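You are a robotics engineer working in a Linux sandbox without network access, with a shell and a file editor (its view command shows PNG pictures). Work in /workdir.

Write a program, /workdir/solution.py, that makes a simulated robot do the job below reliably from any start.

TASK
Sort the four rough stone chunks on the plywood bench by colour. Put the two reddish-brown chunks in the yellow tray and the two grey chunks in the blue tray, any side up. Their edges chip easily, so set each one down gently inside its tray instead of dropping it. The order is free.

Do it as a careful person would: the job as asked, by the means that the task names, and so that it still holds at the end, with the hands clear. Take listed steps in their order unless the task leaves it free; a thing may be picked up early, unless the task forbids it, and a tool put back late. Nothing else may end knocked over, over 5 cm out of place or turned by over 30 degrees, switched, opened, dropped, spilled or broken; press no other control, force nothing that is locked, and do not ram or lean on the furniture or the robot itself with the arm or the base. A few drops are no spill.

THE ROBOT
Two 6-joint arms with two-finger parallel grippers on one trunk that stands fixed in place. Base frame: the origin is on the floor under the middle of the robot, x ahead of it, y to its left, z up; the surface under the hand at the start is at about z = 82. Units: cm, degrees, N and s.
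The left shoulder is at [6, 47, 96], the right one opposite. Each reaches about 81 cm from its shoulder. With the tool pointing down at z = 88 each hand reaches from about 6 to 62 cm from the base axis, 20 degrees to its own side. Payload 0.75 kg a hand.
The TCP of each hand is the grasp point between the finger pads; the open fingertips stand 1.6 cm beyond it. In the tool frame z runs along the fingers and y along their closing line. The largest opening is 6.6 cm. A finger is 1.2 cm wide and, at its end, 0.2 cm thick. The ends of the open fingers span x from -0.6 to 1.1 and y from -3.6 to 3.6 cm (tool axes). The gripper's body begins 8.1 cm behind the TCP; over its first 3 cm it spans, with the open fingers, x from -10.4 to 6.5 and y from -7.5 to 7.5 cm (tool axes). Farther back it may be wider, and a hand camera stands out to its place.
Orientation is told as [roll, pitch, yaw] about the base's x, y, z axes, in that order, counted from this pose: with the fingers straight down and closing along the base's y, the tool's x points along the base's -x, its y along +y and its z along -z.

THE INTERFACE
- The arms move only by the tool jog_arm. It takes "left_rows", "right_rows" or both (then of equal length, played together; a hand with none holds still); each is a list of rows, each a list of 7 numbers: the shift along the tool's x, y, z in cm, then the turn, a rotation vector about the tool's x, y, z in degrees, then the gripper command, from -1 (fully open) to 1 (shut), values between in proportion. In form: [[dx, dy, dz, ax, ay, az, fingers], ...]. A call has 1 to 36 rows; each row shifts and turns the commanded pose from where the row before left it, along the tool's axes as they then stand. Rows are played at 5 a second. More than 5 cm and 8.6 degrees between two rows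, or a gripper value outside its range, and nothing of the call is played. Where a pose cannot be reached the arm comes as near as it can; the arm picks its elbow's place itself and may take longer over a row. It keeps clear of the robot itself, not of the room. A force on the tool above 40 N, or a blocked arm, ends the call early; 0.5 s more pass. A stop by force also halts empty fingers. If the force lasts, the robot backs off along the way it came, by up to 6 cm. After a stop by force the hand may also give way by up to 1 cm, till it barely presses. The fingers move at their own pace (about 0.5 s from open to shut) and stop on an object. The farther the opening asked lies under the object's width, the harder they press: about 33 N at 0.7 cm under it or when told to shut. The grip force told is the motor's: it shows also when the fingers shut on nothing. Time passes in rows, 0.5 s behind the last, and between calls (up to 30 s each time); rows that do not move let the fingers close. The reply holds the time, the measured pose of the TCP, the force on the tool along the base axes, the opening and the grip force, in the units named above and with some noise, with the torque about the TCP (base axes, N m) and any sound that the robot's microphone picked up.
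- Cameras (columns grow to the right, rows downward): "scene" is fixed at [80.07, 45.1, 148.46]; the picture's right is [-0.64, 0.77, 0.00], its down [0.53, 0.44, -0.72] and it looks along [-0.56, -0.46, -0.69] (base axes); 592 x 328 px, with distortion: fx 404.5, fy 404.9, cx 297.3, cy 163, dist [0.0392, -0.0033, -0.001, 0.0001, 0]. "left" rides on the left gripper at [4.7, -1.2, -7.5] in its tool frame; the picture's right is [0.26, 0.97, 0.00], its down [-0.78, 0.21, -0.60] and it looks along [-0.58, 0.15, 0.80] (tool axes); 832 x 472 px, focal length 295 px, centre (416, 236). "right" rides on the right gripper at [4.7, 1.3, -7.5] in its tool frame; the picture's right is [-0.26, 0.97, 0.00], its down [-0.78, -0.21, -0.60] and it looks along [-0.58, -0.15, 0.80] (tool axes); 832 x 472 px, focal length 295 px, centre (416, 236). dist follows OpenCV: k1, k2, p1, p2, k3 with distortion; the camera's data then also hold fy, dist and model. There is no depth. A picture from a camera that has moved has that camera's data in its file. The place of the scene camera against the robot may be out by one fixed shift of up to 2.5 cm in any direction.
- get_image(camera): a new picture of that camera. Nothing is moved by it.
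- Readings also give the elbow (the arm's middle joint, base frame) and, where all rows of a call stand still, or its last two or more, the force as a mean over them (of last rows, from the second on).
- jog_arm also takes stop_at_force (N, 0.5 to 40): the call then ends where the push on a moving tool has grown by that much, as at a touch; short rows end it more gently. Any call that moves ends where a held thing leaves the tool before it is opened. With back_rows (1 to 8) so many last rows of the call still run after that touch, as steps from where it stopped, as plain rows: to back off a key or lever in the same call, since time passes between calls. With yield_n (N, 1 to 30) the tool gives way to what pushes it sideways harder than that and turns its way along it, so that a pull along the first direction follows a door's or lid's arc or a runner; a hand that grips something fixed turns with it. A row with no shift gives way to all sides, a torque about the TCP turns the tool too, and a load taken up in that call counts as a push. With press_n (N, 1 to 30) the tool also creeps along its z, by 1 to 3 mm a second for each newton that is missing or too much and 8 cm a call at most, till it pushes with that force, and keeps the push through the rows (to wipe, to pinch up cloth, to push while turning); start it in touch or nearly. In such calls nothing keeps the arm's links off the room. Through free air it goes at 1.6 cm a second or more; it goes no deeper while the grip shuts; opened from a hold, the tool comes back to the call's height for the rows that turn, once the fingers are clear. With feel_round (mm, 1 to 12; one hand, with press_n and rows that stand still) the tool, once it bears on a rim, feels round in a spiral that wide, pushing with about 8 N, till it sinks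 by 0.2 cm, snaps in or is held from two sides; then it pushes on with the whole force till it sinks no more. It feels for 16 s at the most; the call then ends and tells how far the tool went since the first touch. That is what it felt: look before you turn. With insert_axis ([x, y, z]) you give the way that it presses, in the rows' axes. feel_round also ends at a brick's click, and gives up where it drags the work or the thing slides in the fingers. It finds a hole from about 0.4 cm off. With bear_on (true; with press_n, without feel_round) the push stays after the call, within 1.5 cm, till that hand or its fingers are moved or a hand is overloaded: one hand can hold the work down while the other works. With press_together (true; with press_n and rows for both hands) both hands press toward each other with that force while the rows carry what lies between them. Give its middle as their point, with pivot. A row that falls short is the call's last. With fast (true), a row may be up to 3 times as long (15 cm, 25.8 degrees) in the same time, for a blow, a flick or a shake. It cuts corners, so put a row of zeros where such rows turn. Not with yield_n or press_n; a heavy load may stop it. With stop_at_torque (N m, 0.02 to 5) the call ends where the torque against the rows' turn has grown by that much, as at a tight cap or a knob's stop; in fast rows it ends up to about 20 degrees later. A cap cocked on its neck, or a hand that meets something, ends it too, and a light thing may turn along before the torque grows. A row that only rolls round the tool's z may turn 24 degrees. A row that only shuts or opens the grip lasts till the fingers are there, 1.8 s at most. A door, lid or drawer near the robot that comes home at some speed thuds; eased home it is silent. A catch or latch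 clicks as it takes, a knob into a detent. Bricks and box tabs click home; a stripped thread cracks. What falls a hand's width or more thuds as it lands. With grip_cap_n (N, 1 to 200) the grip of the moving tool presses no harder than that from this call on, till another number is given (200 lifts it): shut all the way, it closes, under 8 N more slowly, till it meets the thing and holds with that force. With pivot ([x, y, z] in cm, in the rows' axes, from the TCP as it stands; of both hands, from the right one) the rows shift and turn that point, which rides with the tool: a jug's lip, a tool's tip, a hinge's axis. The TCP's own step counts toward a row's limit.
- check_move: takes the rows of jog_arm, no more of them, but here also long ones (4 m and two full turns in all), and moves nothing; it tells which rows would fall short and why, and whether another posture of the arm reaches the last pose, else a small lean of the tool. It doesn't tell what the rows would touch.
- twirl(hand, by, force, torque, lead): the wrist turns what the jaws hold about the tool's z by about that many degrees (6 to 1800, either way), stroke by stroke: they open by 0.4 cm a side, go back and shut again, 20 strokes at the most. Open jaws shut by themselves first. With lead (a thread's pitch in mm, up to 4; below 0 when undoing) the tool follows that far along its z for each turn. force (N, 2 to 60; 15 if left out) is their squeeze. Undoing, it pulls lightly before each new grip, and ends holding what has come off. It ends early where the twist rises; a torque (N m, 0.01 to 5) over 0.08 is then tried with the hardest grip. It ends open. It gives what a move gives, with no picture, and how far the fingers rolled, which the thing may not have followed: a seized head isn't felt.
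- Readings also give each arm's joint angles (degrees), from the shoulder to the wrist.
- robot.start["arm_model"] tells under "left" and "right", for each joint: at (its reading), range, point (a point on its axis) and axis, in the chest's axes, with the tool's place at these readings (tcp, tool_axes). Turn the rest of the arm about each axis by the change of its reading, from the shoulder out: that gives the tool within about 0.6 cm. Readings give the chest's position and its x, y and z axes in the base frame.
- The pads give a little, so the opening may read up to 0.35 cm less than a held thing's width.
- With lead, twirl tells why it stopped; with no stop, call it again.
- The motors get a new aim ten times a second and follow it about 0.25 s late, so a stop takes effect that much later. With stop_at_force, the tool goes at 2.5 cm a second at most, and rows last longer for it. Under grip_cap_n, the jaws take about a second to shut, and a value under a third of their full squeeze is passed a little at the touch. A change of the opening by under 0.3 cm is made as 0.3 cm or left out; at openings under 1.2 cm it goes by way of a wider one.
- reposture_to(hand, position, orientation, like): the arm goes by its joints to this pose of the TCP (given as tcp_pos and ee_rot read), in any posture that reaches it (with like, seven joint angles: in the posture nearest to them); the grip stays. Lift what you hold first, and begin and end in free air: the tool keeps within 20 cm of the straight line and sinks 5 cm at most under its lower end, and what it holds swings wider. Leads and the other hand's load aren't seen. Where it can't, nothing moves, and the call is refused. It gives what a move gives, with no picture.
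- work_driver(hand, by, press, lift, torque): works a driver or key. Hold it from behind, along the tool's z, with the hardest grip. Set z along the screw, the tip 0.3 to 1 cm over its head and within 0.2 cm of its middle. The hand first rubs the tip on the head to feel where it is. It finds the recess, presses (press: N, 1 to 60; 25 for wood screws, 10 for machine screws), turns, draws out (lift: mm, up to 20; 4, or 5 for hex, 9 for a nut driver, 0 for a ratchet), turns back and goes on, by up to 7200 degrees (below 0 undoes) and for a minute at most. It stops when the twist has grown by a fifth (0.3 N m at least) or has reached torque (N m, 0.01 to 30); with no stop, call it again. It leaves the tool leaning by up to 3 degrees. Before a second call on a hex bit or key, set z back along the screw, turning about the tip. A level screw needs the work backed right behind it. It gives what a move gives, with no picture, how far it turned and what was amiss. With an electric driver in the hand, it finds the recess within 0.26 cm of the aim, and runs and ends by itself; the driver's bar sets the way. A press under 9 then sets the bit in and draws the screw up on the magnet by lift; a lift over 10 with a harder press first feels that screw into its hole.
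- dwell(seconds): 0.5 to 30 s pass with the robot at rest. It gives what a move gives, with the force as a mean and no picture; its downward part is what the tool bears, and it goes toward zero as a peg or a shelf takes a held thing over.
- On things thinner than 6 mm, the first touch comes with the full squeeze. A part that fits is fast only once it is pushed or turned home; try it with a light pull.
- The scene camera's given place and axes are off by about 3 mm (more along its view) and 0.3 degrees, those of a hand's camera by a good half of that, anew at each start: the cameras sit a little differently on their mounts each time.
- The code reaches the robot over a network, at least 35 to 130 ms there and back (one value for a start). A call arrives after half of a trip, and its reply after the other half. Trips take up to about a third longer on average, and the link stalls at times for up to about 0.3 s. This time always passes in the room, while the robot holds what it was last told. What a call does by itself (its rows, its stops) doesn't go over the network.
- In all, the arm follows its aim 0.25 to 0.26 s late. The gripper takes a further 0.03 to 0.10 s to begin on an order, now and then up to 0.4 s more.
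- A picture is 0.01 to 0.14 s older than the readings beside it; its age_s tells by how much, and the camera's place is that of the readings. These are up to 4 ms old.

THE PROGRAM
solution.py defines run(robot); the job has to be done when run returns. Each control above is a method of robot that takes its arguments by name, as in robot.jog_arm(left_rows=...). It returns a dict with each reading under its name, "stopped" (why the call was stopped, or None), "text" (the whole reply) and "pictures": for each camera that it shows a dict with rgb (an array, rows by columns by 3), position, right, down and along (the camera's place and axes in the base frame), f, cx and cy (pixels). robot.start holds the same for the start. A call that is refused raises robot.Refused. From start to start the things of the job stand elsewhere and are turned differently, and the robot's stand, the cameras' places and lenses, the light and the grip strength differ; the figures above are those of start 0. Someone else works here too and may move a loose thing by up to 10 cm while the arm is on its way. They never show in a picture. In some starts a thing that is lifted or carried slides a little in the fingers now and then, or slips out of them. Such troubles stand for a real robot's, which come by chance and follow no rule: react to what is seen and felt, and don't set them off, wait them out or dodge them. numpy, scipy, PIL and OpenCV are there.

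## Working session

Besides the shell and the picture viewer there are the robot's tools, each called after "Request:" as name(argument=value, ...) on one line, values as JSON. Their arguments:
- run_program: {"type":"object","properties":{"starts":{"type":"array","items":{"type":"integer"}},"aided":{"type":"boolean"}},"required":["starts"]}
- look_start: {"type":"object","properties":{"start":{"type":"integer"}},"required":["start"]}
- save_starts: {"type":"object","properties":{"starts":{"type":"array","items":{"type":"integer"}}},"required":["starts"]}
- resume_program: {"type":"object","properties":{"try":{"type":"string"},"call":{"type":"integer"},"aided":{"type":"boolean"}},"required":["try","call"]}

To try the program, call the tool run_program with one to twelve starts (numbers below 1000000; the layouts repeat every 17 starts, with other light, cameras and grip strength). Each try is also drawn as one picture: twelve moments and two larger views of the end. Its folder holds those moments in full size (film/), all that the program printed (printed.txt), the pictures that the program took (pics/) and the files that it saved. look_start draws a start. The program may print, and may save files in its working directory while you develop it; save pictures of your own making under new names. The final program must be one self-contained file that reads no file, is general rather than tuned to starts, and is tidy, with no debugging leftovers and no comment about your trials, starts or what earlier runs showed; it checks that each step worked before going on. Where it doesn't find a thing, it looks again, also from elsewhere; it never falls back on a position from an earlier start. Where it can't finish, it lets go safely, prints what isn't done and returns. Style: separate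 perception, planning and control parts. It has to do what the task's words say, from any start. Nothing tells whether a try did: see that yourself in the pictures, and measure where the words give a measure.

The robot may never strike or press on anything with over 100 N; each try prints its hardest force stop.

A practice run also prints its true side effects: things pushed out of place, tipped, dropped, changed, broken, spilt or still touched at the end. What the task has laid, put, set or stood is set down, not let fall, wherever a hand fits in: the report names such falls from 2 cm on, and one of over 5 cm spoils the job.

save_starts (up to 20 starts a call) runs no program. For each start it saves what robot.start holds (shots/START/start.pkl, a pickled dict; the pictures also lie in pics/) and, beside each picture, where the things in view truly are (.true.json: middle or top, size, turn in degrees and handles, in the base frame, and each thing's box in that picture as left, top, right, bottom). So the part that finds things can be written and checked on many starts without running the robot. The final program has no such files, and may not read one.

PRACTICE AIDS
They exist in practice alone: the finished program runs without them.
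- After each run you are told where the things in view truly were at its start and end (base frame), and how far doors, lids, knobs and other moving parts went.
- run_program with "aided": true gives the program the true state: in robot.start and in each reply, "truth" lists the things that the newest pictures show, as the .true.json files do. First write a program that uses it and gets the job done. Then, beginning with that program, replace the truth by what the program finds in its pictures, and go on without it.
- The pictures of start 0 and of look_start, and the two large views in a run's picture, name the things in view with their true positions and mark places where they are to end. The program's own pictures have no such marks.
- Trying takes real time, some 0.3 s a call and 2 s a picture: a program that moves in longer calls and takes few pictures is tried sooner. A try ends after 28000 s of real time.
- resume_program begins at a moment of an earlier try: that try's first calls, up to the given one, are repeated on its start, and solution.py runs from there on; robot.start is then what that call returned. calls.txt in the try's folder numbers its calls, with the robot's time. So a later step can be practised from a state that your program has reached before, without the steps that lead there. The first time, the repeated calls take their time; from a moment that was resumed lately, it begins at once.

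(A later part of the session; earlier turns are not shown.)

View /tmp/m.png

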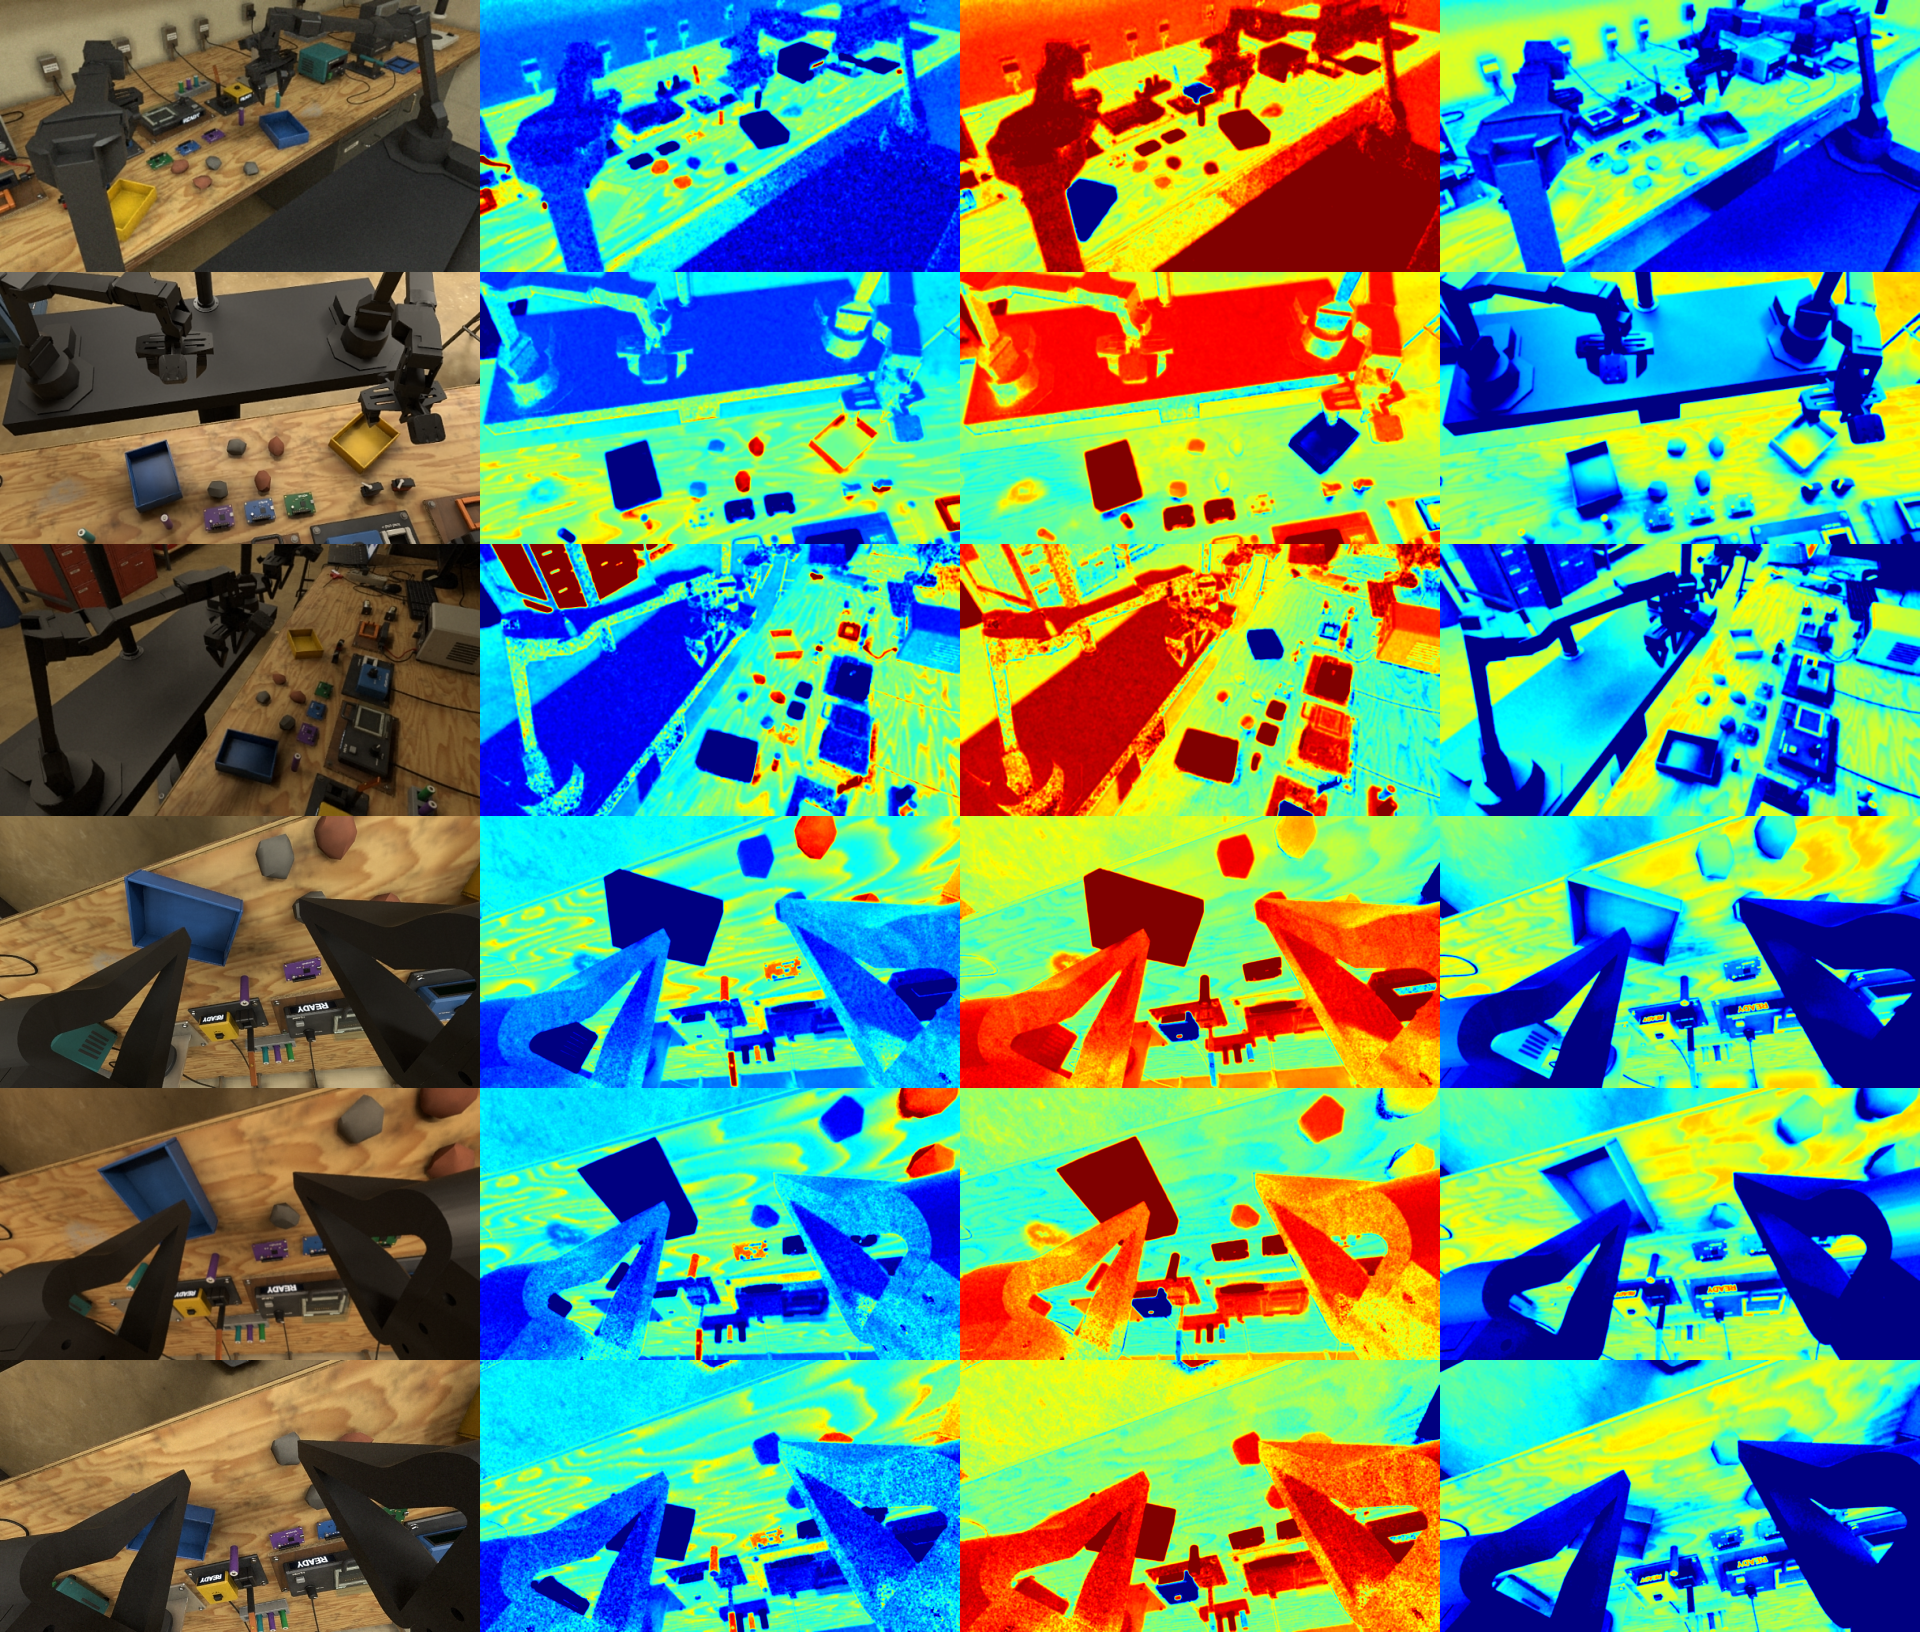

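View /tmp/m2.png

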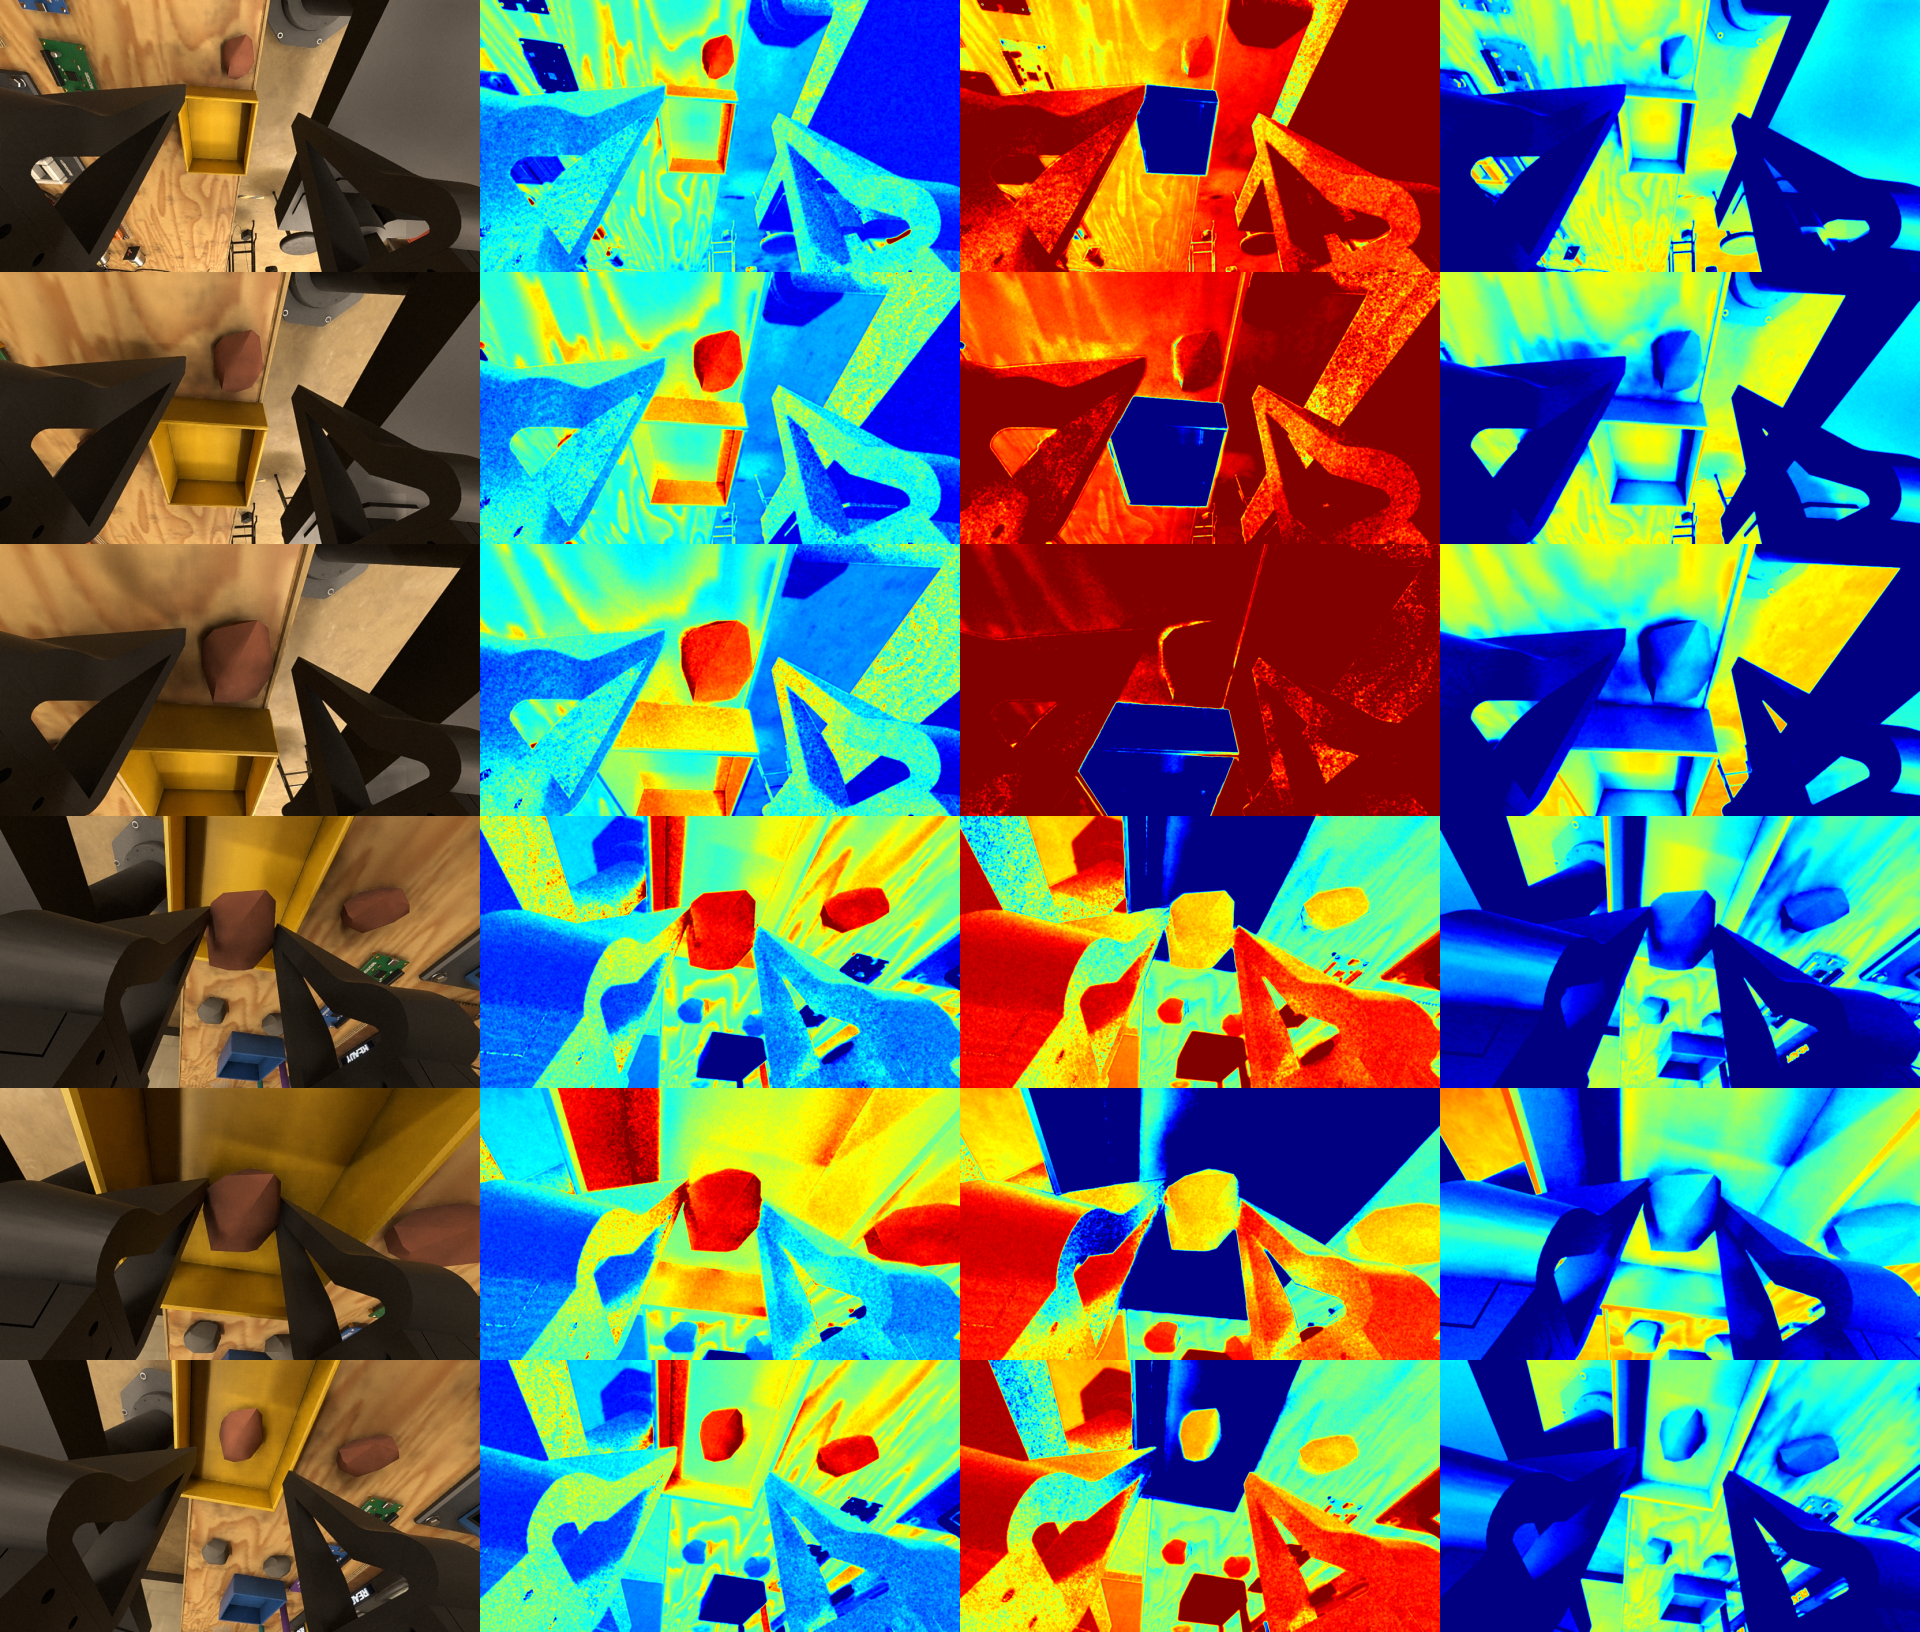

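```bash
cd /workdir; cat > explib.py <<'E'
import numpy as np, pickle, time
from scipy.spatial.transform import Rotation as Ro
np.set_printoptions(precision=2,suppress=True,linewidth=200)
R0=np.diag([-1.,1.,-1.])
LOG=[]
def rot(e): return Ro.from_euler('xyz',e,degrees=True).as_matrix()@R0
class A:
    def __init__(s,robot,h):
        s.r=robot;s.h=h;s.last=robot.start;s.g=-1;s.cp,s.cR=s.pose()
    def pose(s): return np.array(s.last[s.h+'_tcp_pos']),rot(s.last[s.h+'_ee_rot'])
    def note(s,tag,r):
        s.last=r;p,R=s.pose()
        print(s.h,tag,'t',r['time_s'],'cmd',s.cp,'err',p-s.cp,'rot',Ro.from_matrix(R@s.cR.T).as_rotvec(degrees=True),'F',r[s.h+'_ft_force'],'gap',r[s.h+'_finger_gap'],r['stopped'] or '')
    def go(s,p,R=None,step=3,g=None,hold=0,tag='',**kw):
        p=np.array(p,float);R=s.cR if R is None else R
        if g is not None: s.g=g
        rv=Ro.from_matrix(s.cR.T@R).as_rotvec(degrees=True)
        n=int(max(1,np.ceil(np.linalg.norm(p-s.cp)/step),np.ceil(np.linalg.norm(rv)/8)))
        rows=[];Rk=s.cR
        for i in range(n):
            rows.append([*(Rk.T@(p-s.cp)/n),*(rv/n),s.g]);Rk=Rk@Ro.from_rotvec(rv/n,degrees=True).as_matrix()
        rows+=[[0]*6+[s.g]]*hold
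        r=s.r.jog_arm(**{s.h+'_rows':[[float(v) for v in x] for x in rows]},**kw)
        s.cp,s.cR=p,R
        s.note(tag,r)
        if r['stopped'] or 'press_n' in kw: s.cp,s.cR=s.pose()
        return r
    def dwell(s,t): s.note('dwell',s.r.dwell(seconds=t))
    def pic(s,tag,cam=None):
        cam=cam or s.h
        r=s.r.get_image(camera=cam);LOG.append(dict(tag=tag,h=s.h,pic=r['pictures'][cam],truth=r.get('truth'),last={k:v for k,v in s.last.items() if k!='pictures'}));return r
E
cat explib.py > solution.py; cat >> solution.py <<'E'
def run(robot):
    L=A(robot,'left');Rr=A(robot,'right')
    Rr.go([30,-35,108.],rot([0,0,0]))
    print(robot.check_move(left_rows=[[-30,-30,10,0,0,0,-1]]))
    print(robot.check_move(left_rows=[[-3,-3,1,0,0,0,-1]]))
    L.go([41,14,96],rot([0,0,-40]));L.dwell(.5);L.dwell(1)
    L.go([41,14,90]);L.dwell(.5);L.dwell(1)
    rad=np.array([35,-33,0])/np.hypot(35,33);tan=np.cross([0,0,1],rad)
    for name,d in [('rad',rad),('tan',tan),('z',np.array([0,0,1.]))]:
        for sg,n in [(1,5),(-1,10),(1,5)]:
            for k in range(n): L.go(L.cp+sg*.3*d,tag=name)
    L.go([41,14,96]);L.dwell(.5);L.dwell(1)
    for F,st in [(3,.3),(5,.3),(5,.5),(8,.3)]:
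        L.go([41,14,90]);L.go([41,14,86],step=1)
        r=L.go([41,14,82],step=st,stop_at_force=F,tag=f'touch {F} {st}');L.dwell(.5);print(L.pose()[0])
    print(r['text'])
    for F in [1,3]:
        L.go([41,14,90]);L.go([41,14,85.5],step=1)
        r=L.go(L.cp,hold=10,press_n=F,tag=f'press {F}');L.dwell(.5);print(L.pose()[0])
    print(r['text'])
    L.go([41,14,96])
E
```

```text
(no output)
```

Request:
run_program(starts=[0], aided=true)

```text
start 0: the program ran to its end; ended at 107 s after 97 calls; force stops 0; side effects: none; picture: runs/006_start0/film.png
truly, at the start (base frame, cm): rock sample middle [33.5, 15.9, 83.5], turned 84.0 degrees; parts tray middle [35.7, 28.1, 84.0], turned -89.0 degrees; rock sample middle [35.6, 7.5, 83.5], turned -73.0 degrees; parts tray middle [45.8, -8.1, 84.0], turned -92.0 degrees; rock sample middle [48.8, 28.3, 83.5], turned -149.0 degrees; rock sample middle [47.2, 5.9, 83.5], turned 68.0 degrees; battery cell middle [55.7, -12.0, 85.2], turned -70.0 degrees; circuit board middle [55.9, 0.0, 82.8], turned -89.0 degrees; blue servo horn middle [55.4, 36.5, 86.3], turned to -40.0 degrees (shut -80.0, open 80.0); servo middle [55.7, 38.0, 83.8], turned -86.0 degrees; red servo horn middle [56.0, 44.6, 86.3], turned to 50.0 degrees (shut -80.0, open 80.0); circuit board middle [55.9, 10.0, 82.8], turned -90.0 degrees; servo middle [55.7, 46.0, 83.8], turned -96.0 degrees; circuit board middle [55.9, 20.0, 82.8], turned -92.0 degrees; board programmer flash key middle [69.2, -2.5, 86.5], slid to -0.0 (shut 0.0, open 0.3); battery cell middle [55.7, -30.0, 85.2], turned -70.0 degrees
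truly, at the end (base frame, cm): rock sample middle [33.5, 15.9, 83.5], turned 84.0 degrees; parts tray middle [35.7, 28.1, 84.0], turned -89.0 degrees; rock sample middle [35.6, 7.5, 83.5], turned -73.0 degrees; parts tray middle [45.8, -8.1, 84.0], turned -92.0 degrees; rock sample middle [48.8, 28.3, 83.5], turned -149.0 degrees; rock sample middle [47.2, 5.9, 83.5], turned 68.0 degrees; circuit board middle [55.9, 10.0, 82.8], turned -90.0 degrees; circuit board middle [55.9, 20.0, 82.8], turned -92.0 degrees; circuit board middle [55.9, 0.0, 82.8], turned -89.0 degrees; blue servo horn middle [55.4, 36.5, 86.3], turned to -40.0 degrees (shut -80.0, open 80.0); servo middle [55.7, 38.0, 83.8], turned -86.0 degrees; battery cell middle [55.7, -12.0, 85.2], turned -70.0 degrees; board programmer safety lid middle [71.3, 9.8, 87.6], turned to -0.0 degrees (shut 0.0, open 100.0); servo tester dial middle [70.0, 29.0, 88.2], turned to 0.0 degrees (shut 0.0, open 120.0); board programmer flash key middle [69.2, -2.5, 86.5], slid to -0.0 (shut 0.0, open 0.3); red servo horn middle [56.0, 44.6, 86.3], turned to 50.0 degrees (shut -80.0, open 80.0)
truly, parts that move: blue servo horn turns from -80 (shut) to 80 (open) degrees: -40 at the start, -40 to -40 on the way, -40 at the end; red servo horn turns from -80 (shut) to 80 (open) degrees: 50 at the start, 50 to 50 on the way, 50 at the end; board programmer flash key slides from 0 (shut) to 3 (open) mm: -0 at the start, -0 to -0 on the way, -0 at the end; servo tester dial turns from 0 (shut) to 120 (open) degrees: 0 at the start, 0 to 0 on the way, 0 at the end; soldering station switch turns from 0 (shut) to 24 (open) degrees: -0 at the start, -0 to -0 on the way, -0 at the end; board programmer safety lid turns from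 0 (shut) to 100 (open) degrees: -0 at the start, -0 to -0 on the way, -0 at the end
9, 32.51, 118.2]
right_tcp_pos: [29.8, -35.08, 107.95]
right_ee_rot: [0.8, 0.1, 0.1]
right_ft_force: [1.9, 0.6, 1.0]
right_torque: [-0.02, 0.07, -0.02]
right_finger_gap: 6.59
right_gripper_force: 0.1
right_joint angles: [26.0, -17.6, 0.0, 104.7, 0.8, 92.7, 25.9]
right_elbow: [2.9, -48.51, 126.39]
left joints allow a turn about the tool's z of: [180.0, -170.0]
chest position: [-0.02, -0.01, 96.0]
chest axes: [[1.0, 0.0, 0.0001], [0.0, 1.0, 0.0], [-0.0001, 0.0, 1.0]]
stopped in row 14 (left hand): the force on the tool changed by as much as was asked; the commanded pose now lies on the row's line, as far along as the tool got
left  t 93.4 cmd [41. 14. 90.] err [-0.33  0.26 -1.43] rot [ 0.95  1.16 -0.2 ] F [-1.1, 1.5, -8.2] gap 6.59 
left  t 95.0 cmd [41.  14.  85.5] err [ 0.18 -0.2   0.78] rot [-0.71 -0.71 -0.21] F [2.9, -1.8, 6.4] gap 6.59 
left press 1 t 97.8 cmd [41.  14.  85.5] err [ 0.17 -0.18  0.4 ] rot [-0.65 -0.63 -0.21] F [2.5, -3.0, 5.9] gap 6.59 
left dwell t 99.0 cmd [41.17 13.82 85.9 ] err [-0.02  0.02 -0.04] rot [0. 0. 0.] F [1.4, -1.9, 4.9] gap 6.59 
[41.15 13.84 85.86]
left  t 100.0 cmd [41. 14. 90.] err [-0.28  0.3  -2.31] rot [1.67 1.87 0.11] F [-2.7, 1.2, -7.5] gap 6.59 
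left  t 101.6 cmd [41.  14.  85.5] err [0.1  0.01 0.09] rot [-0.14 -0.01  0.09] F [3.2, -3.0, 5.8] gap 6.59 
left press 3 t 104.4 cmd [41.  14.  85.5] err [ 0.27 -0.14 -1.88] rot [-0.2  -0.09  0.19] F [2.3, -3.2, 12.9] gap 6.59 
left dwell t 105.5 cmd [41.27 13.86 83.62] err [0.01 0.   0.  ] rot [ 0.08 -0.06  0.01] F [3.2, -1.3, 12.7] gap 6.59 
[41.28 13.86 83.62]
time_s: 104.4
left_tcp_pos: [41.27, 13.86, 83.62]
left_ee_rot: [-0.2, -4.7, -39.3]
left_ft_force: [2.3, -3.2, 12.9]
left_mean force: [2.28, -1.81, 6.22]
left_torque: [0.56, 0.21, 0.15]
left_finger_gap: 6.59
left_gripper_force: 0.0
left_joint angles: [43.3, 31.5, 0.0, 88.3, -0.2, 55.5, 4.0]
left_elbow: [21.11, 32.82, 118.49]
right_tcp_pos: [29.8, -35.08, 107.96]
right_ee_rot: [0.8, 0.1, 0.1]
right_ft_force: [1.0, 1.3, 0.5]
right_mean force: [0.67, 0.54, 0.03]
right_torque: [-0.05, 0.02, -0.02]
right_finger_gap: 6.59
right_gripper_force: 0.1
right_joint angles: [26.0, -17.7, 0.0, 104.7, 0.8, 92.7, 25.9]
right_elbow: [2.9, -48.51, 126.39]
left joints allow a turn about the tool's z of: [180.0, -170.0]
chest position: [-0.03, -0.01, 96.0]
chest axes: [[1.0, 0.0, 0.0002], [0.0, 1.0, 0.0], [-0.0002, 0.0, 1.0]]
left  t 107.1 cmd [41. 14. 96.] err [-0.25  0.1  -2.61] rot [ 1.95  1.9  -0.18] F [-0.5, 0.6, -8.2] gap 6.59
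```

```bash
cd /workdir; d=$(ls -d runs/* | tail -1); echo $d; cut -c1-600 $d/printed.txt
```

```text
runs/006_start0
right  t 3.0 cmd [ 30. -35. 108.] err [ 0.15  0.25 -0.23] rot [0.6 0.3 0.2] F [11.2, 6.5, 5.7] gap 6.59 
{'stopped': None, 'text': 'left hand would fall short: row 1 (row 1: the arm is stretched; short by 19.0 cm and 0.0 degrees; no clear posture reaches the last pose from here)', 'left hand would fall short': 'row 1 (row 1: the arm is stretched; short by 19.0 cm and 0.0 degrees; no clear posture reaches the last pose from here)', 'truth': [{'name': 'rock sample', 'centre': [33.5, 15.9, 83.5], 'size': [5.6, 4.3, 3.1], 'yaw': 84.0, 'tilt': 0, 'foot_top_z': [82.0, 85.1]}, {'name': 'parts tray', 'centre': [35.7, 28.1, 84.0], 'size': [15.0, 11.0, 4.0], 'yaw': -89.0, 'tilt': 0, 'foot_top_z': [82.0, 86
{'stopped': None, 'text': 'every row is in reach', 'every row is in reach': '', 'truth': [{'name': 'rock sample', 'centre': [33.5, 15.9, 83.5], 'size': [5.6, 4.3, 3.1], 'yaw': 84.0, 'tilt': 0, 'foot_top_z': [82.0, 85.1]}, {'name': 'parts tray', 'centre': [35.7, 28.1, 84.0], 'size': [15.0, 11.0, 4.0], 'yaw': -89.0, 'tilt': 0, 'foot_top_z': [82.0, 86.0]}, {'name': 'rock sample', 'centre': [35.6, 7.5, 83.5], 'size': [5.3, 4.6, 3.0], 'yaw': -73.0, 'tilt': 0, 'foot_top_z': [82.0, 85.0]}, {'name': 'parts tray', 'centre': [45.8, -8.1, 84.0], 'size': [15.0, 11.0, 4.0], 'yaw': -92.0, 'tilt': 0, 'foot_t
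left  t 5.6 cmd [41. 14. 96.] err [ 0.    0.2  -0.08] rot [ 0.45 -0.24  0.3 ] F [-13.7, 13.2, -4.6] gap 6.59 
left dwell t 6.7 cmd [41. 14. 96.] err [ 0.    0.18 -0.07] rot [ 0.37 -0.18  0.1 ] F [-10.9, 10.4, -3.6] gap 6.59 
left dwell t 8.3 cmd [41. 14. 96.] err [ 0.02  0.16 -0.05] rot [ 0.37 -0.18  0.1 ] F [-10.1, 9.9, -3.9] gap 6.59 
left  t 9.3 cmd [41. 14. 90.] err [0.18 0.13 0.51] rot [ 0.05 -0.56  0.  ] F [2.2, -2.8, 5.3] gap 6.59 
left dwell t 10.4 cmd [41. 14. 90.] err [0.16 0.15 0.34] rot [ 0.05 -0.56  0.  ] F [3.1, -2.8, 6.4] gap 6.59 
left dwell t 12.1 cmd [41. 14. 90.] err [0.15 0.17 0.29] rot [ 0.11 -0.49  0.  ] F [1.7, -1.5, 5.3] gap 6.59 
left rad t 12.9 cmd [41.22 13.79 90.  ] err [-0.09  0.39 -0.07] rot [ 0.31 -0.26  0.  ] F [-15.0, 12.6, -0.9] gap 6.59 
left rad t 13.7 cmd [41.44 13.59 90.  ] err [-0.03  0.34 -0.02] rot [ 0.31 -0.26  0.  ] F [-14.0, 12.8, -1.6] gap 6.59 
left rad t 14.5 cmd [41.65 13.38 90.  ] err [0.01 0.33 0.05] rot [ 0.31 -0.26  0.  ] F [-14.5, 13.9, -1.8] gap 6.59 
left rad t 15.3 cmd [41.87 13.18 90.  ] err [-0.04  0.33  0.08] rot [ 0.31 -0.26  0.  ] F [-14.2, 12.8, -2.4] gap 6.59 
left rad t 16.1 cmd [42.09 12.97 90.  ] err [-0.03  0.26  0.03] rot [ 0.31 -0.26  0.  ] F [-14.8, 13.6, -2.4] gap 6.59 
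left rad t 16.9 cmd [41.87 13.18 90.  ] err [0.19 0.05 0.01] rot [ 0.37 -0.18 -0.  ] F [5.9, -6.6, 3.9] gap 6.59 
left rad t 17.8 cmd [41.65 13.38 90.  ] err [ 0.18  0.08 -0.39] rot [ 0.76  0.28 -0.  ] F [9.6, -9.5, 1.7] gap 6.59 
left rad t 18.6 cmd [41.44 13.59 90.  ] err [ 0.13  0.1  -0.84] rot [ 1.08  0.66 -0.  ] F [12.8, -12.3, 1.0] gap 6.59 
left rad t 19.4 cmd [41.22 13.79 90.  ] err [ 0.15  0.09 -1.24] rot [ 1.41  0.9  -0.01] F [15.1, -13.6, -1.1] gap 6.59 
left rad t 20.2 cmd [41. 14. 90.] err [ 0.07  0.15 -1.38] rot [ 1.54  1.06 -0.01] F [15.9, -14.7, -0.9] gap 6.59 
left rad t 21.0 cmd [40.78 14.21 90.  ] err [ 0.06  0.18 -1.35] rot [ 1.54  1.06 -0.01] F [16.6, -14.3, -1.5] gap 6.59 
left rad t 21.8 cmd [40.56 14.41 90.  ] err [ 0.13  0.13 -1.39] rot [ 1.54  1.06 -0.01] F [14.7, -14.3, -1.3] gap 6.59 
left rad t 22.6 cmd [40.35 14.62 90.  ] err [ 0.1   0.13 -1.36] rot [ 1.48  0.98 -0.01] F [14.7, -13.8, -2.2] gap 6.59 
left rad t 23.4 cmd [40.13 14.82 90.  ] err [ 0.04  0.2  -1.33] rot [ 1.48  0.98 -0.01] F [15.2, -12.9, -1.2] gap 6.59 
left rad t 24.4 cmd [39.91 15.03 90.  ] err [ 0.05  0.19 -1.29] rot [ 1.48  0.98 -0.01] F [15.2, -13.6, -1.8] gap 6.59 
left rad t 25.2 cmd [40.13 14.82 90.  ] err [-0.18  0.4  -1.28] rot [ 1.48  0.98 -0.01] F [-3.5, 3.2, -6.1] gap 6.59 
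left rad t 26.0 cmd [40.35 14.62 90.  ] err [-0.12  0.32 -0.85] rot [ 1.01  0.59 -0.  ] F [-6.6, 6.8, -4.5] gap 6.59 
left rad t 26.8 cmd [40.56 14.41 90.  ] err [-0.1   0.32 -0.46] rot [ 0.69  0.2  -0.  ] F [-10.9, 9.1, -3.8] gap 6.59 
left rad t 27.6 cmd [40.78 14.21 90.  ] err [-0.04  0.23  0.  ] rot [ 0.31 -0.26  0.  ] F [-13.8, 12.5, -2.3] gap 6.59 
left rad t 28.4 cmd [41. 14. 90.] err [-0.03  0.27  0.08] rot [ 0.31 -0.26  0.  ] F [-13.1, 13.1, -1.1] gap 6.59 
left tan t 29.2 cmd [41.21 14.22 90.  ] err [-0.12  0.12  0.04] rot [ 0.37 -0.18 -0.  ] F [-13.1, 11.9, -2.4] gap 6.59 
left tan t 30.0 cmd [41.41 14.44 90.  ] err [-0.14  0.04  0.07] rot [ 0.23 -0.19  0.  ] F [-9.3, 7.4, -0.8] gap 6.59 
left tan t 30.8 cmd [41.62 14.65 90.  ] err [-0.13  0.09  0.07] rot [ 0.23 -0.19  0.  ] F [-9.3, 8.5, -0.4] gap 6.59 
left tan t 31.6 cmd [41.82 14.87 90.  ] err [-0.15  0.06  0.09] rot [ 0.23 -0.19  0.  ] F [-12.5, 9.6, -2.0] gap 6.59 
left tan t 32.5 cmd [42.03 15.09 90.  ] err [-0.14  0.05  0.1 ] rot [ 0.23 -0.19  0.  ] F [-9.5, 7.7, -0.3] gap 6.59 
left tan t 33.3 cmd [41.82 14.87 90.  ] err [0.04 0.19 0.09] rot [ 0.23 -0.19 -0.1 ] F [-10.8, 9.7, -0.5] gap 6.59 
left tan t 34.1 cmd [41.62 14.65 90.  ] err [0.06 0.19 0.07] rot [ 0.23 -0.19 -0.1 ] F [-10.0, 9.7, -0.1] gap 6.59 
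left tan t 34.9 cmd [41.41 14.44 90.  ] err [0.05 0.17 0.09] rot [ 0.23 -0.19 -0.1 ] F [-9.8, 8.8, -0.2] gap 6.59 
left tan t 35.7 cmd [41.21 14.22 90.  ] err [0.1  0.21 0.1 ] rot [ 0.23 -0.19 -0.1 ] F [-10.8, 11.1, -0.8] gap 6.59 
left tan t 36.5 cmd [41. 14. 90.] err [0.16 0.26 0.08] rot [ 0.23 -0.19 -0.1 ] F [-3.4, 3.2, 2.9] gap 6.59 
left tan t 37.3 cmd [40.79 13.78 90.  ] err [0.14 0.24 0.08] rot [ 0.23 -0.19 -0.1 ] F [-4.0, 4.1, 1.2] gap 6.59 
left tan t 38.1 cmd [40.59 13.56 90.  ] err [0.09 0.17 0.08] rot [ 0.23 -0.19 -0.1 ] F [-3.8, 4.1, 1.9] gap 6.59 
left tan t 39.0 cmd [40.38 13.35 90.  ] err [0.13 0.22 0.08] rot [ 0.23 -0.19 -0.1 ] F [-4.2, 5.2, 0.9] gap 6.59 
left tan t 39.8 cmd [40.18 13.13 90.  ] err [0.1  0.19 0.07] rot [ 0.23 -0.19 -0.1 ] F [-3.9, 3.5, 1.4] gap 6.59 
left tan t 40.6 cmd [39.97 12.91 90.  ] err [0.09 0.19 0.07] rot [ 0.23 -0.19 -0.1 ] F [-4.5, 4.8, 1.4] gap 6.59 
left tan t 41.4 cmd [40.18 13.13 90.  ] err [-0.07  0.02  0.07] rot [ 0.23 -0.19  0.  ] F [-1.6, 0.3, 1.6] gap 6.59 
left tan t 42.2 cmd [40.38 13.35 90.  ] err [-0.04  0.03  0.05] rot [ 0.23 -0.19  0.  ] F [-4.5, 3.5, 0.5] gap 6.59 
left tan t 43.0 cmd [40.59 13.56 90.  ] err [-0.06  0.04  0.04] rot [ 0.23 -0.19  0.  ] F [-5.1, 2.9, -0.3] gap 6.59 
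left tan t 43.8 cmd [40.79 13.78 90.  ] err [-0.07 -0.    0.04] rot [ 0.23 -0.19  0.  ] F [-4.2, 2.6, 0.3] gap 6.59 
left tan t 44.6 cmd [41. 14. 90.] err [-0.06  0.01  0.04] rot [ 0.23 -0.19  0.  ] F [-4.0, 2.4, 0.8] gap 6.59 
left z t 45.4 cmd [41.  14.  90.3] err [-0.12  0.1  -0.24] rot [ 0.56  0.05 -0.  ] F [-12.2, 10.7, -2.9] gap 6.59 
left z t 46.2 cmd [41.  14.  90.6] err [-0.16  0.14 -0.53] rot [ 0.63  0.13 -0.  ] F [-7.1, 5.4, -2.8] gap 6.59 
left z t 47.0 cmd [41.  14.  90.9] err [-0.25  0.18 -0.73] rot [ 0.88  0.43 -0.  ] F [-9.9, 7.9, -5.3] gap 6.59 
left z t 48.0 cmd [41.  14.  91.2] err [-0.17  0.17 -0.78] rot [ 0.95  0.51 -0.  ] F [-8.5, 7.6, -5.1] gap 6.59 
left z t 48.8 cmd [41.  14.  91.5] err [-0.17  0.16 -0.94] rot [ 1.01  0.59 -0.  ] F [-7.6, 6.7, -6.2] gap 6.59 
left z t 49.7 cmd [41.  14.  91.2] err [-0.15  0.15 -0.62] rot [ 0.95  0.51 -0.  ] F [1.9, -3.3, -0.2] gap 6.59 
left z t 50.5 cmd [41.  14.  90.9] err [-0.05  0.07 -0.31] rot [ 0.76  0.28 -0.  ] F [4.9, -6.0, 2.4] gap 6.59 
left z t 51.3 cmd [41.  14.  90.6] err [-0.02  0.03 -0.11] rot [0.49 0.11 0.1 ] F [7.5, -7.6, 3.2] gap 6.59 
left z t 52.2 cmd [41.  14.  90.3] err [ 0.06 -0.03  0.12] rot [ 0.29 -0.12  0.1 ] F [4.1, -4.1, 3.3] gap 6.59 
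left z t 53.0 cmd [41. 14. 90.] err [ 0.13 -0.09  0.39] rot [ 0.1  -0.35  0.1 ] F [4.5, -4.0, 6.4] gap 6.59 
left z t 53.8 cmd [41.  14.  89.7] err [ 0.14 -0.08  0.54] rot [-0.03 -0.5   0.1 ] F [2.7, -2.6, 5.8] gap 6.59 
left z t 54.6 cmd [41.  14.  89.4] err [ 0.15 -0.09  0.63] rot [-0.03 -0.5   0.1 ] F [3.3, -2.5, 5.3] gap 6.59 
left z t 55.4 cmd [41.  14.  89.1] err [ 0.17 -0.11  0.63] rot [-0.09 -0.58  0.1 ] F [2.9, -3.6, 5.4] gap 6.59 
left z t 56.2 cmd [41.  14.  88.8] err [ 0.1  -0.06  0.54] rot [-0.03 -0.5   0.1 ] F [1.6, -1.6, 5.7] gap 6.59 
left z t 57.0 cmd [41.  14.  88.5] err [ 0.1  -0.06  0.59] rot [-0.03 -0.5   0.1 ] F [3.4, -3.2, 5.7] gap 6.59 
left z t 57.8 cmd [41.  14.  88.8] err [ 0.09 -0.05  0.26] rot [-0.03 -0.5   0.1 ] F [-0.9, 1.7, 1.3] gap 6.59 
left z t 58.6 cmd [41.  14.  89.1] err [-0.01  0.03 -0.07] rot [ 0.29 -0.12  0.1 ] F [-9.3, 8.3, -1.3] gap 6.59 
left z t 59.4 cmd [41.  14.  89.4] err [-0.1   0.16 -0.34] rot [0.55 0.19 0.1 ] F [-10.9, 9.2, -4.0] gap 6.59 
left z t 60.2 cmd [41.  14.  89.7] err [-0.09  0.14 -0.48] rot [0.69 0.2  0.1 ] F [-11.7, 10.1, -3.0] gap 6.59 
left z t 61.1 cmd [41. 14. 90.] err [-0.17  0.21 -0.72] rot [0.95 0.51 0.1 ] F [-8.7, 7.7, -5.2] gap 6.59 
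left  t 62.1 cmd [41. 14. 96.] err [-0.1   0.08 -1.91] rot [1.66 1.35 0.09] F [-0.3, 0.9, -8.3] gap 6.59 
left dwell t 63.2 cmd [41. 14. 96.] err [-0.09  0.09 -1.77] rot [1.59 1.28 0.09] F [-0.7, 0.7, -8.4] gap 6.59 
left dwell t 64.8 cmd [41. 14. 96.] err [-0.07  0.05 -1.72] rot [1.59 1.28 0.09] F [5.3, -5.2, -5.8] gap 6.59 
left  t 65.8 cmd [41. 14. 90.] err [ 0.22 -0.15  0.7 ] rot [-0.03 -0.5   0.1 ] F [2.8, -2.8, 5.4] gap 6.59 
left  t 67.2 cmd [41. 14. 86.] err [ 0.26 -0.1   0.53] rot [-0.03 -0.5   0.  ] F [3.5, -2.1, 5.5] gap 6.59 
left touch 3 0.3 t 70.4 cmd [41. 14. 82.] err [ 0.3  -0.09  1.56] rot [-0.09 -0.58  0.2 ] F [5.3, -4.6, 3.0] gap 6.59 stopped in row 13 (left hand): the force on the tool changed by as much as was asked; the commanded pose now lies on the row's line, as far along as the tool got
left dwell t 71.5 cmd [41.3  13.91 83.56] err [-0.01  0.    0.  ] rot [0. 0. 0.] F [4.3, -4.6, 1.7] gap 6.59 
[41.29 13.91 83.56]
left  t 72.7 cmd [41. 14. 90.] err [-0.26  0.22 -1.37] rot [ 1.09  1.31 -0.1 ] F [-1.4, 1.7, -8.4] gap 6.59 
left  t 74.1 cmd [41. 14. 86.] err [ 0.14 -0.13  0.99] rot [-0.65 -0.63 -0.1 ] F [3.7, -3.5, 5.8] gap 6.59 
left touch 5 0.3 t 77.5 cmd [41. 14. 82.] err [ 0.28 -0.27  1.56] rot [-0.72 -0.71  0.2 ] F [4.5, -4.1, 1.6] gap 6.59 stopped in row 14 (left hand): the force on the tool changed by as much as was asked; the commanded pose now lies on the row's line, as far along as the tool got
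left dwell t 78.6 cmd [41.28 13.73 83.56] err [-0.01  0.    0.  ] rot [0. 0. 0.] F [4.5, -4.5, 1.6] gap 6.59 
[41.27 13.73 83.56]
left  t 79.8 cmd [41. 14. 90.] err [-0.29  0.31 -1.57] rot [ 1.1   1.17 -0.2 ] F [-1.6, 1.0, -8.0] gap 6.59 
left  t 81.2 cmd [41. 14. 86.] err [ 0.2  -0.12  0.89] rot [-0.72 -0.71 -0.2 ] F [2.8, -2.4, 6.2] gap 6.59 
left touch 5 0.5 t 83.9 cmd [41. 14. 82.] err [ 0.27 -0.16  1.58] rot [-0.78 -0.79  0.2 ] F [4.8, -4.4, 2.3] gap 6.59 stopped in row 8 (left hand): the force on the tool changed by as much as was asked; the commanded pose now lies on the row's line, as far along as the tool got
left dwell t 85.0 cmd [41.27 13.84 83.58] err [-0.01  0.    0.  ] rot [-0.  -0.  -0.1] F [4.1, -4.3, 2.1] gap 6.59 
[41.26 13.84 83.58]
left  t 86.2 cmd [41. 14. 90.] err [-0.25  0.3  -1.56] rot [ 1.08  1.31 -0.3 ] F [-0.5, 1.5, -7.4] gap 6.59 
left  t 87.6 cmd [41. 14. 86.] err [ 0.18 -0.14  0.78] rot [-0.59 -0.55 -0.31] F [3.1, -2.5, 6.0] gap 6.59 
left touch 8 0.3 t 91.1 cmd [41. 14. 82.] err [ 0.33 -0.26  1.6 ] rot [-0.71 -0.71  0.09] F [3.2, -3.6, 1.7] gap 6.59 stopped in row 14 (left hand): the force on the tool changed by as much as was asked; the commanded pose now lies on the row's line, as far along as the tool got
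left dwell t 92.2 cmd [41.33 13.74 83.6 ] err [0.   0.   0.01] rot [0. 0. 0.] F [4.1, -4.3, 1.3] gap 6.59 
[41.33 13.74 83.61]
time_s: 91.1
left_tcp_pos: [41.33, 13.74, 83.6]
left_ee_rot: [0.0, -3.6, -39.3]
left_ft_force: [3.2, -3.6, 1.7]
left_torque: [0.13, -0.28, 0.05]
left_finger_gap: 6.59
left_gripper_force: 0.2
left_joint angles: [43.4, 32.3, 0.0, 86.8, -0.3, 57.3, 4.2]
left_elbow: [21.29, 32.51, 118.2]
right_tcp_pos: [29.8, -35.08, 107.95]
right_ee_rot: [0.8, 0.1, 0.1]
right_ft_force: [1.9, 0.6, 1.0]
right_torque: [-0.02, 0.07, -0.02]
right_finger_gap: 6.59
right_gripper_force: 0.1
right_joint angles: [26.0, -17.6, 0.0, 104.7, 0.8, 92.7, 25.9]
right_elbow: [2.9, -48.51, 126.39]
left joints allow a turn about the tool's z of: [180.0, -170.0]
chest position: [-0.02, -0.01, 96.0]
chest axes: [[1.0, 0.0, 0.0001], [0.0, 1.0, 0.0], [-0.0001, 0.0, 1.0]]
stopped in row 14 (left hand): the force on the tool changed by as much as was asked; the commanded pose now lies on the row's line, as far along as the tool got
left  t 93.4 cmd [41. 14. 90.] err [-0.33  0.26 -1.43] rot [ 0.95  1.16 -0.2 ] F [-1.1, 1.5, -8.2] gap 6.59 
left  t 95.0 cmd [41.  14.  85.5] err [ 0.18 -0.2   0.78] rot [-0.71 -0.71 -0.21] F [2.9, -1.8, 6.4] gap 6.59 
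left press 1 t 97.8 cmd [41.  14.  85.5] err [ 0.17 -0.18  0.4 ] rot [-0.65 -0.63 -0.21] F [2.5, -3.0, 5.9] gap 6.59 
left dwell t 99.0 cmd [41.17 13.82 85.9 ] err [-0.02  0.02 -0.04] rot [0. 0. 0.] F [1.4, -1.9, 4.9] gap 6.59 
[41.15 13.84 85.86]
left  t 100.0 cmd [41. 14. 90.] err [-0.28  0.3  -2.31] rot [1.67 1.87 0.11] F [-2.7, 1.2, -7.5] gap 6.59 
left  t 101.6 cmd [41.  14.  85.5] err [0.1  0.01 0.09] rot [-0.14 -0.01  0.09] F [3.2, -3.0, 5.8] gap 6.59 
left press 3 t 104.4 cmd [41.  14.  85.5] err [ 0.27 -0.14 -1.88] rot [-0.2  -0.09  0.19] F [2.3, -3.2, 12.9] gap 6.59 
left dwell t 105.5 cmd [41.27 13.86 83.62] err [0.01 0.   0.  ] rot [ 0.08 -0.06  0.01] F [3.2, -1.3, 12.7] gap 6.59 
[41.28 13.86 83.62]
time_s: 104.4
left_tcp_pos: [41.27, 13.86, 83.62]
left_ee_rot: [-0.2, -4.7, -39.3]
left_ft_force: [2.3, -3.2, 12.9]
left_mean force: [2.28, -1.81, 6.22]
left_torque: [0.56, 0.21, 0.15]
left_finger_gap: 6.59
left_gripper_force: 0.0
left_joint angles: [43.3, 31.5, 0.0, 88.3, -0.2, 55.5, 4.0]
left_elbow: [21.11, 32.82, 118.49]
right_tcp_pos: [29.8, -35.08, 107.96]
right_ee_rot: [0.8, 0.1, 0.1]
right_ft_force: [1.0, 1.3, 0.5]
right_mean force: [0.67, 0.54, 0.03]
right_torque: [-0.05, 0.02, -0.02]
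right_finger_gap: 6.59
right_gripper_force: 0.1
right_joint angles: [26.0, -17.7, 0.0, 104.7, 0.8, 92.7, 25.9]
right_elbow: [2.9, -48.51, 126.39]
left joints allow a turn about the tool's z of: [180.0, -170.0]
chest position: [-0.03, -0.01, 96.0]
chest axes: [[1.0, 0.0, 0.0002], [0.0, 1.0, 0.0], [-0.0002, 0.0, 1.0]]
left  t 107.1 cmd [41. 14. 96.] err [-0.25  0.1  -2.61] rot [ 1.95  1.9  -0.18] F [-0.5, 0.6, -8.2] gap 6.59 
```

```bash
cd /workdir; cat explib.py > solution.py; cat >> solution.py <<'E'
def run(robot):
    L=A(robot,'left');Rr=A(robot,'right')
    L.go([42,55,100],rot([0,0,0]));L.go([42,58,92],rot([0,15,90]))
    Rr.go([40,-38,100.],rot([0,0,0]));Rr.go([42,-42,94.],rot([0,15,-90]))
    for g in [-1,-.7,-.3,0.1,.5,1]:
        for a in (L,Rr):
            a.go(a.cp,g=g,hold=2);a.pic(f'gap')
    L.go([42,58,104],rot([0,0,0]),g=-1)
    Rr.go([42,-42,104],rot([0,0,0]),g=-1)
    Rr.go([48,-2,104],rot([0,-45,0]));Rr.pic('side','scene')
    Rr.go([48,-2,104],rot([0,0,0]));Rr.pic('side','scene')
    Rr.go([44,-4,104],rot([0,0,90]));Rr.pic('side','scene')
    Rr.go([44,-4,104],rot([0,-45,0])@Ro.from_euler('z',-90,degrees=True).as_matrix());Rr.pic('side','scene')
    pickle.dump(LOG,open('log.pkl','wb'))
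E
```

```text
(no output)
```

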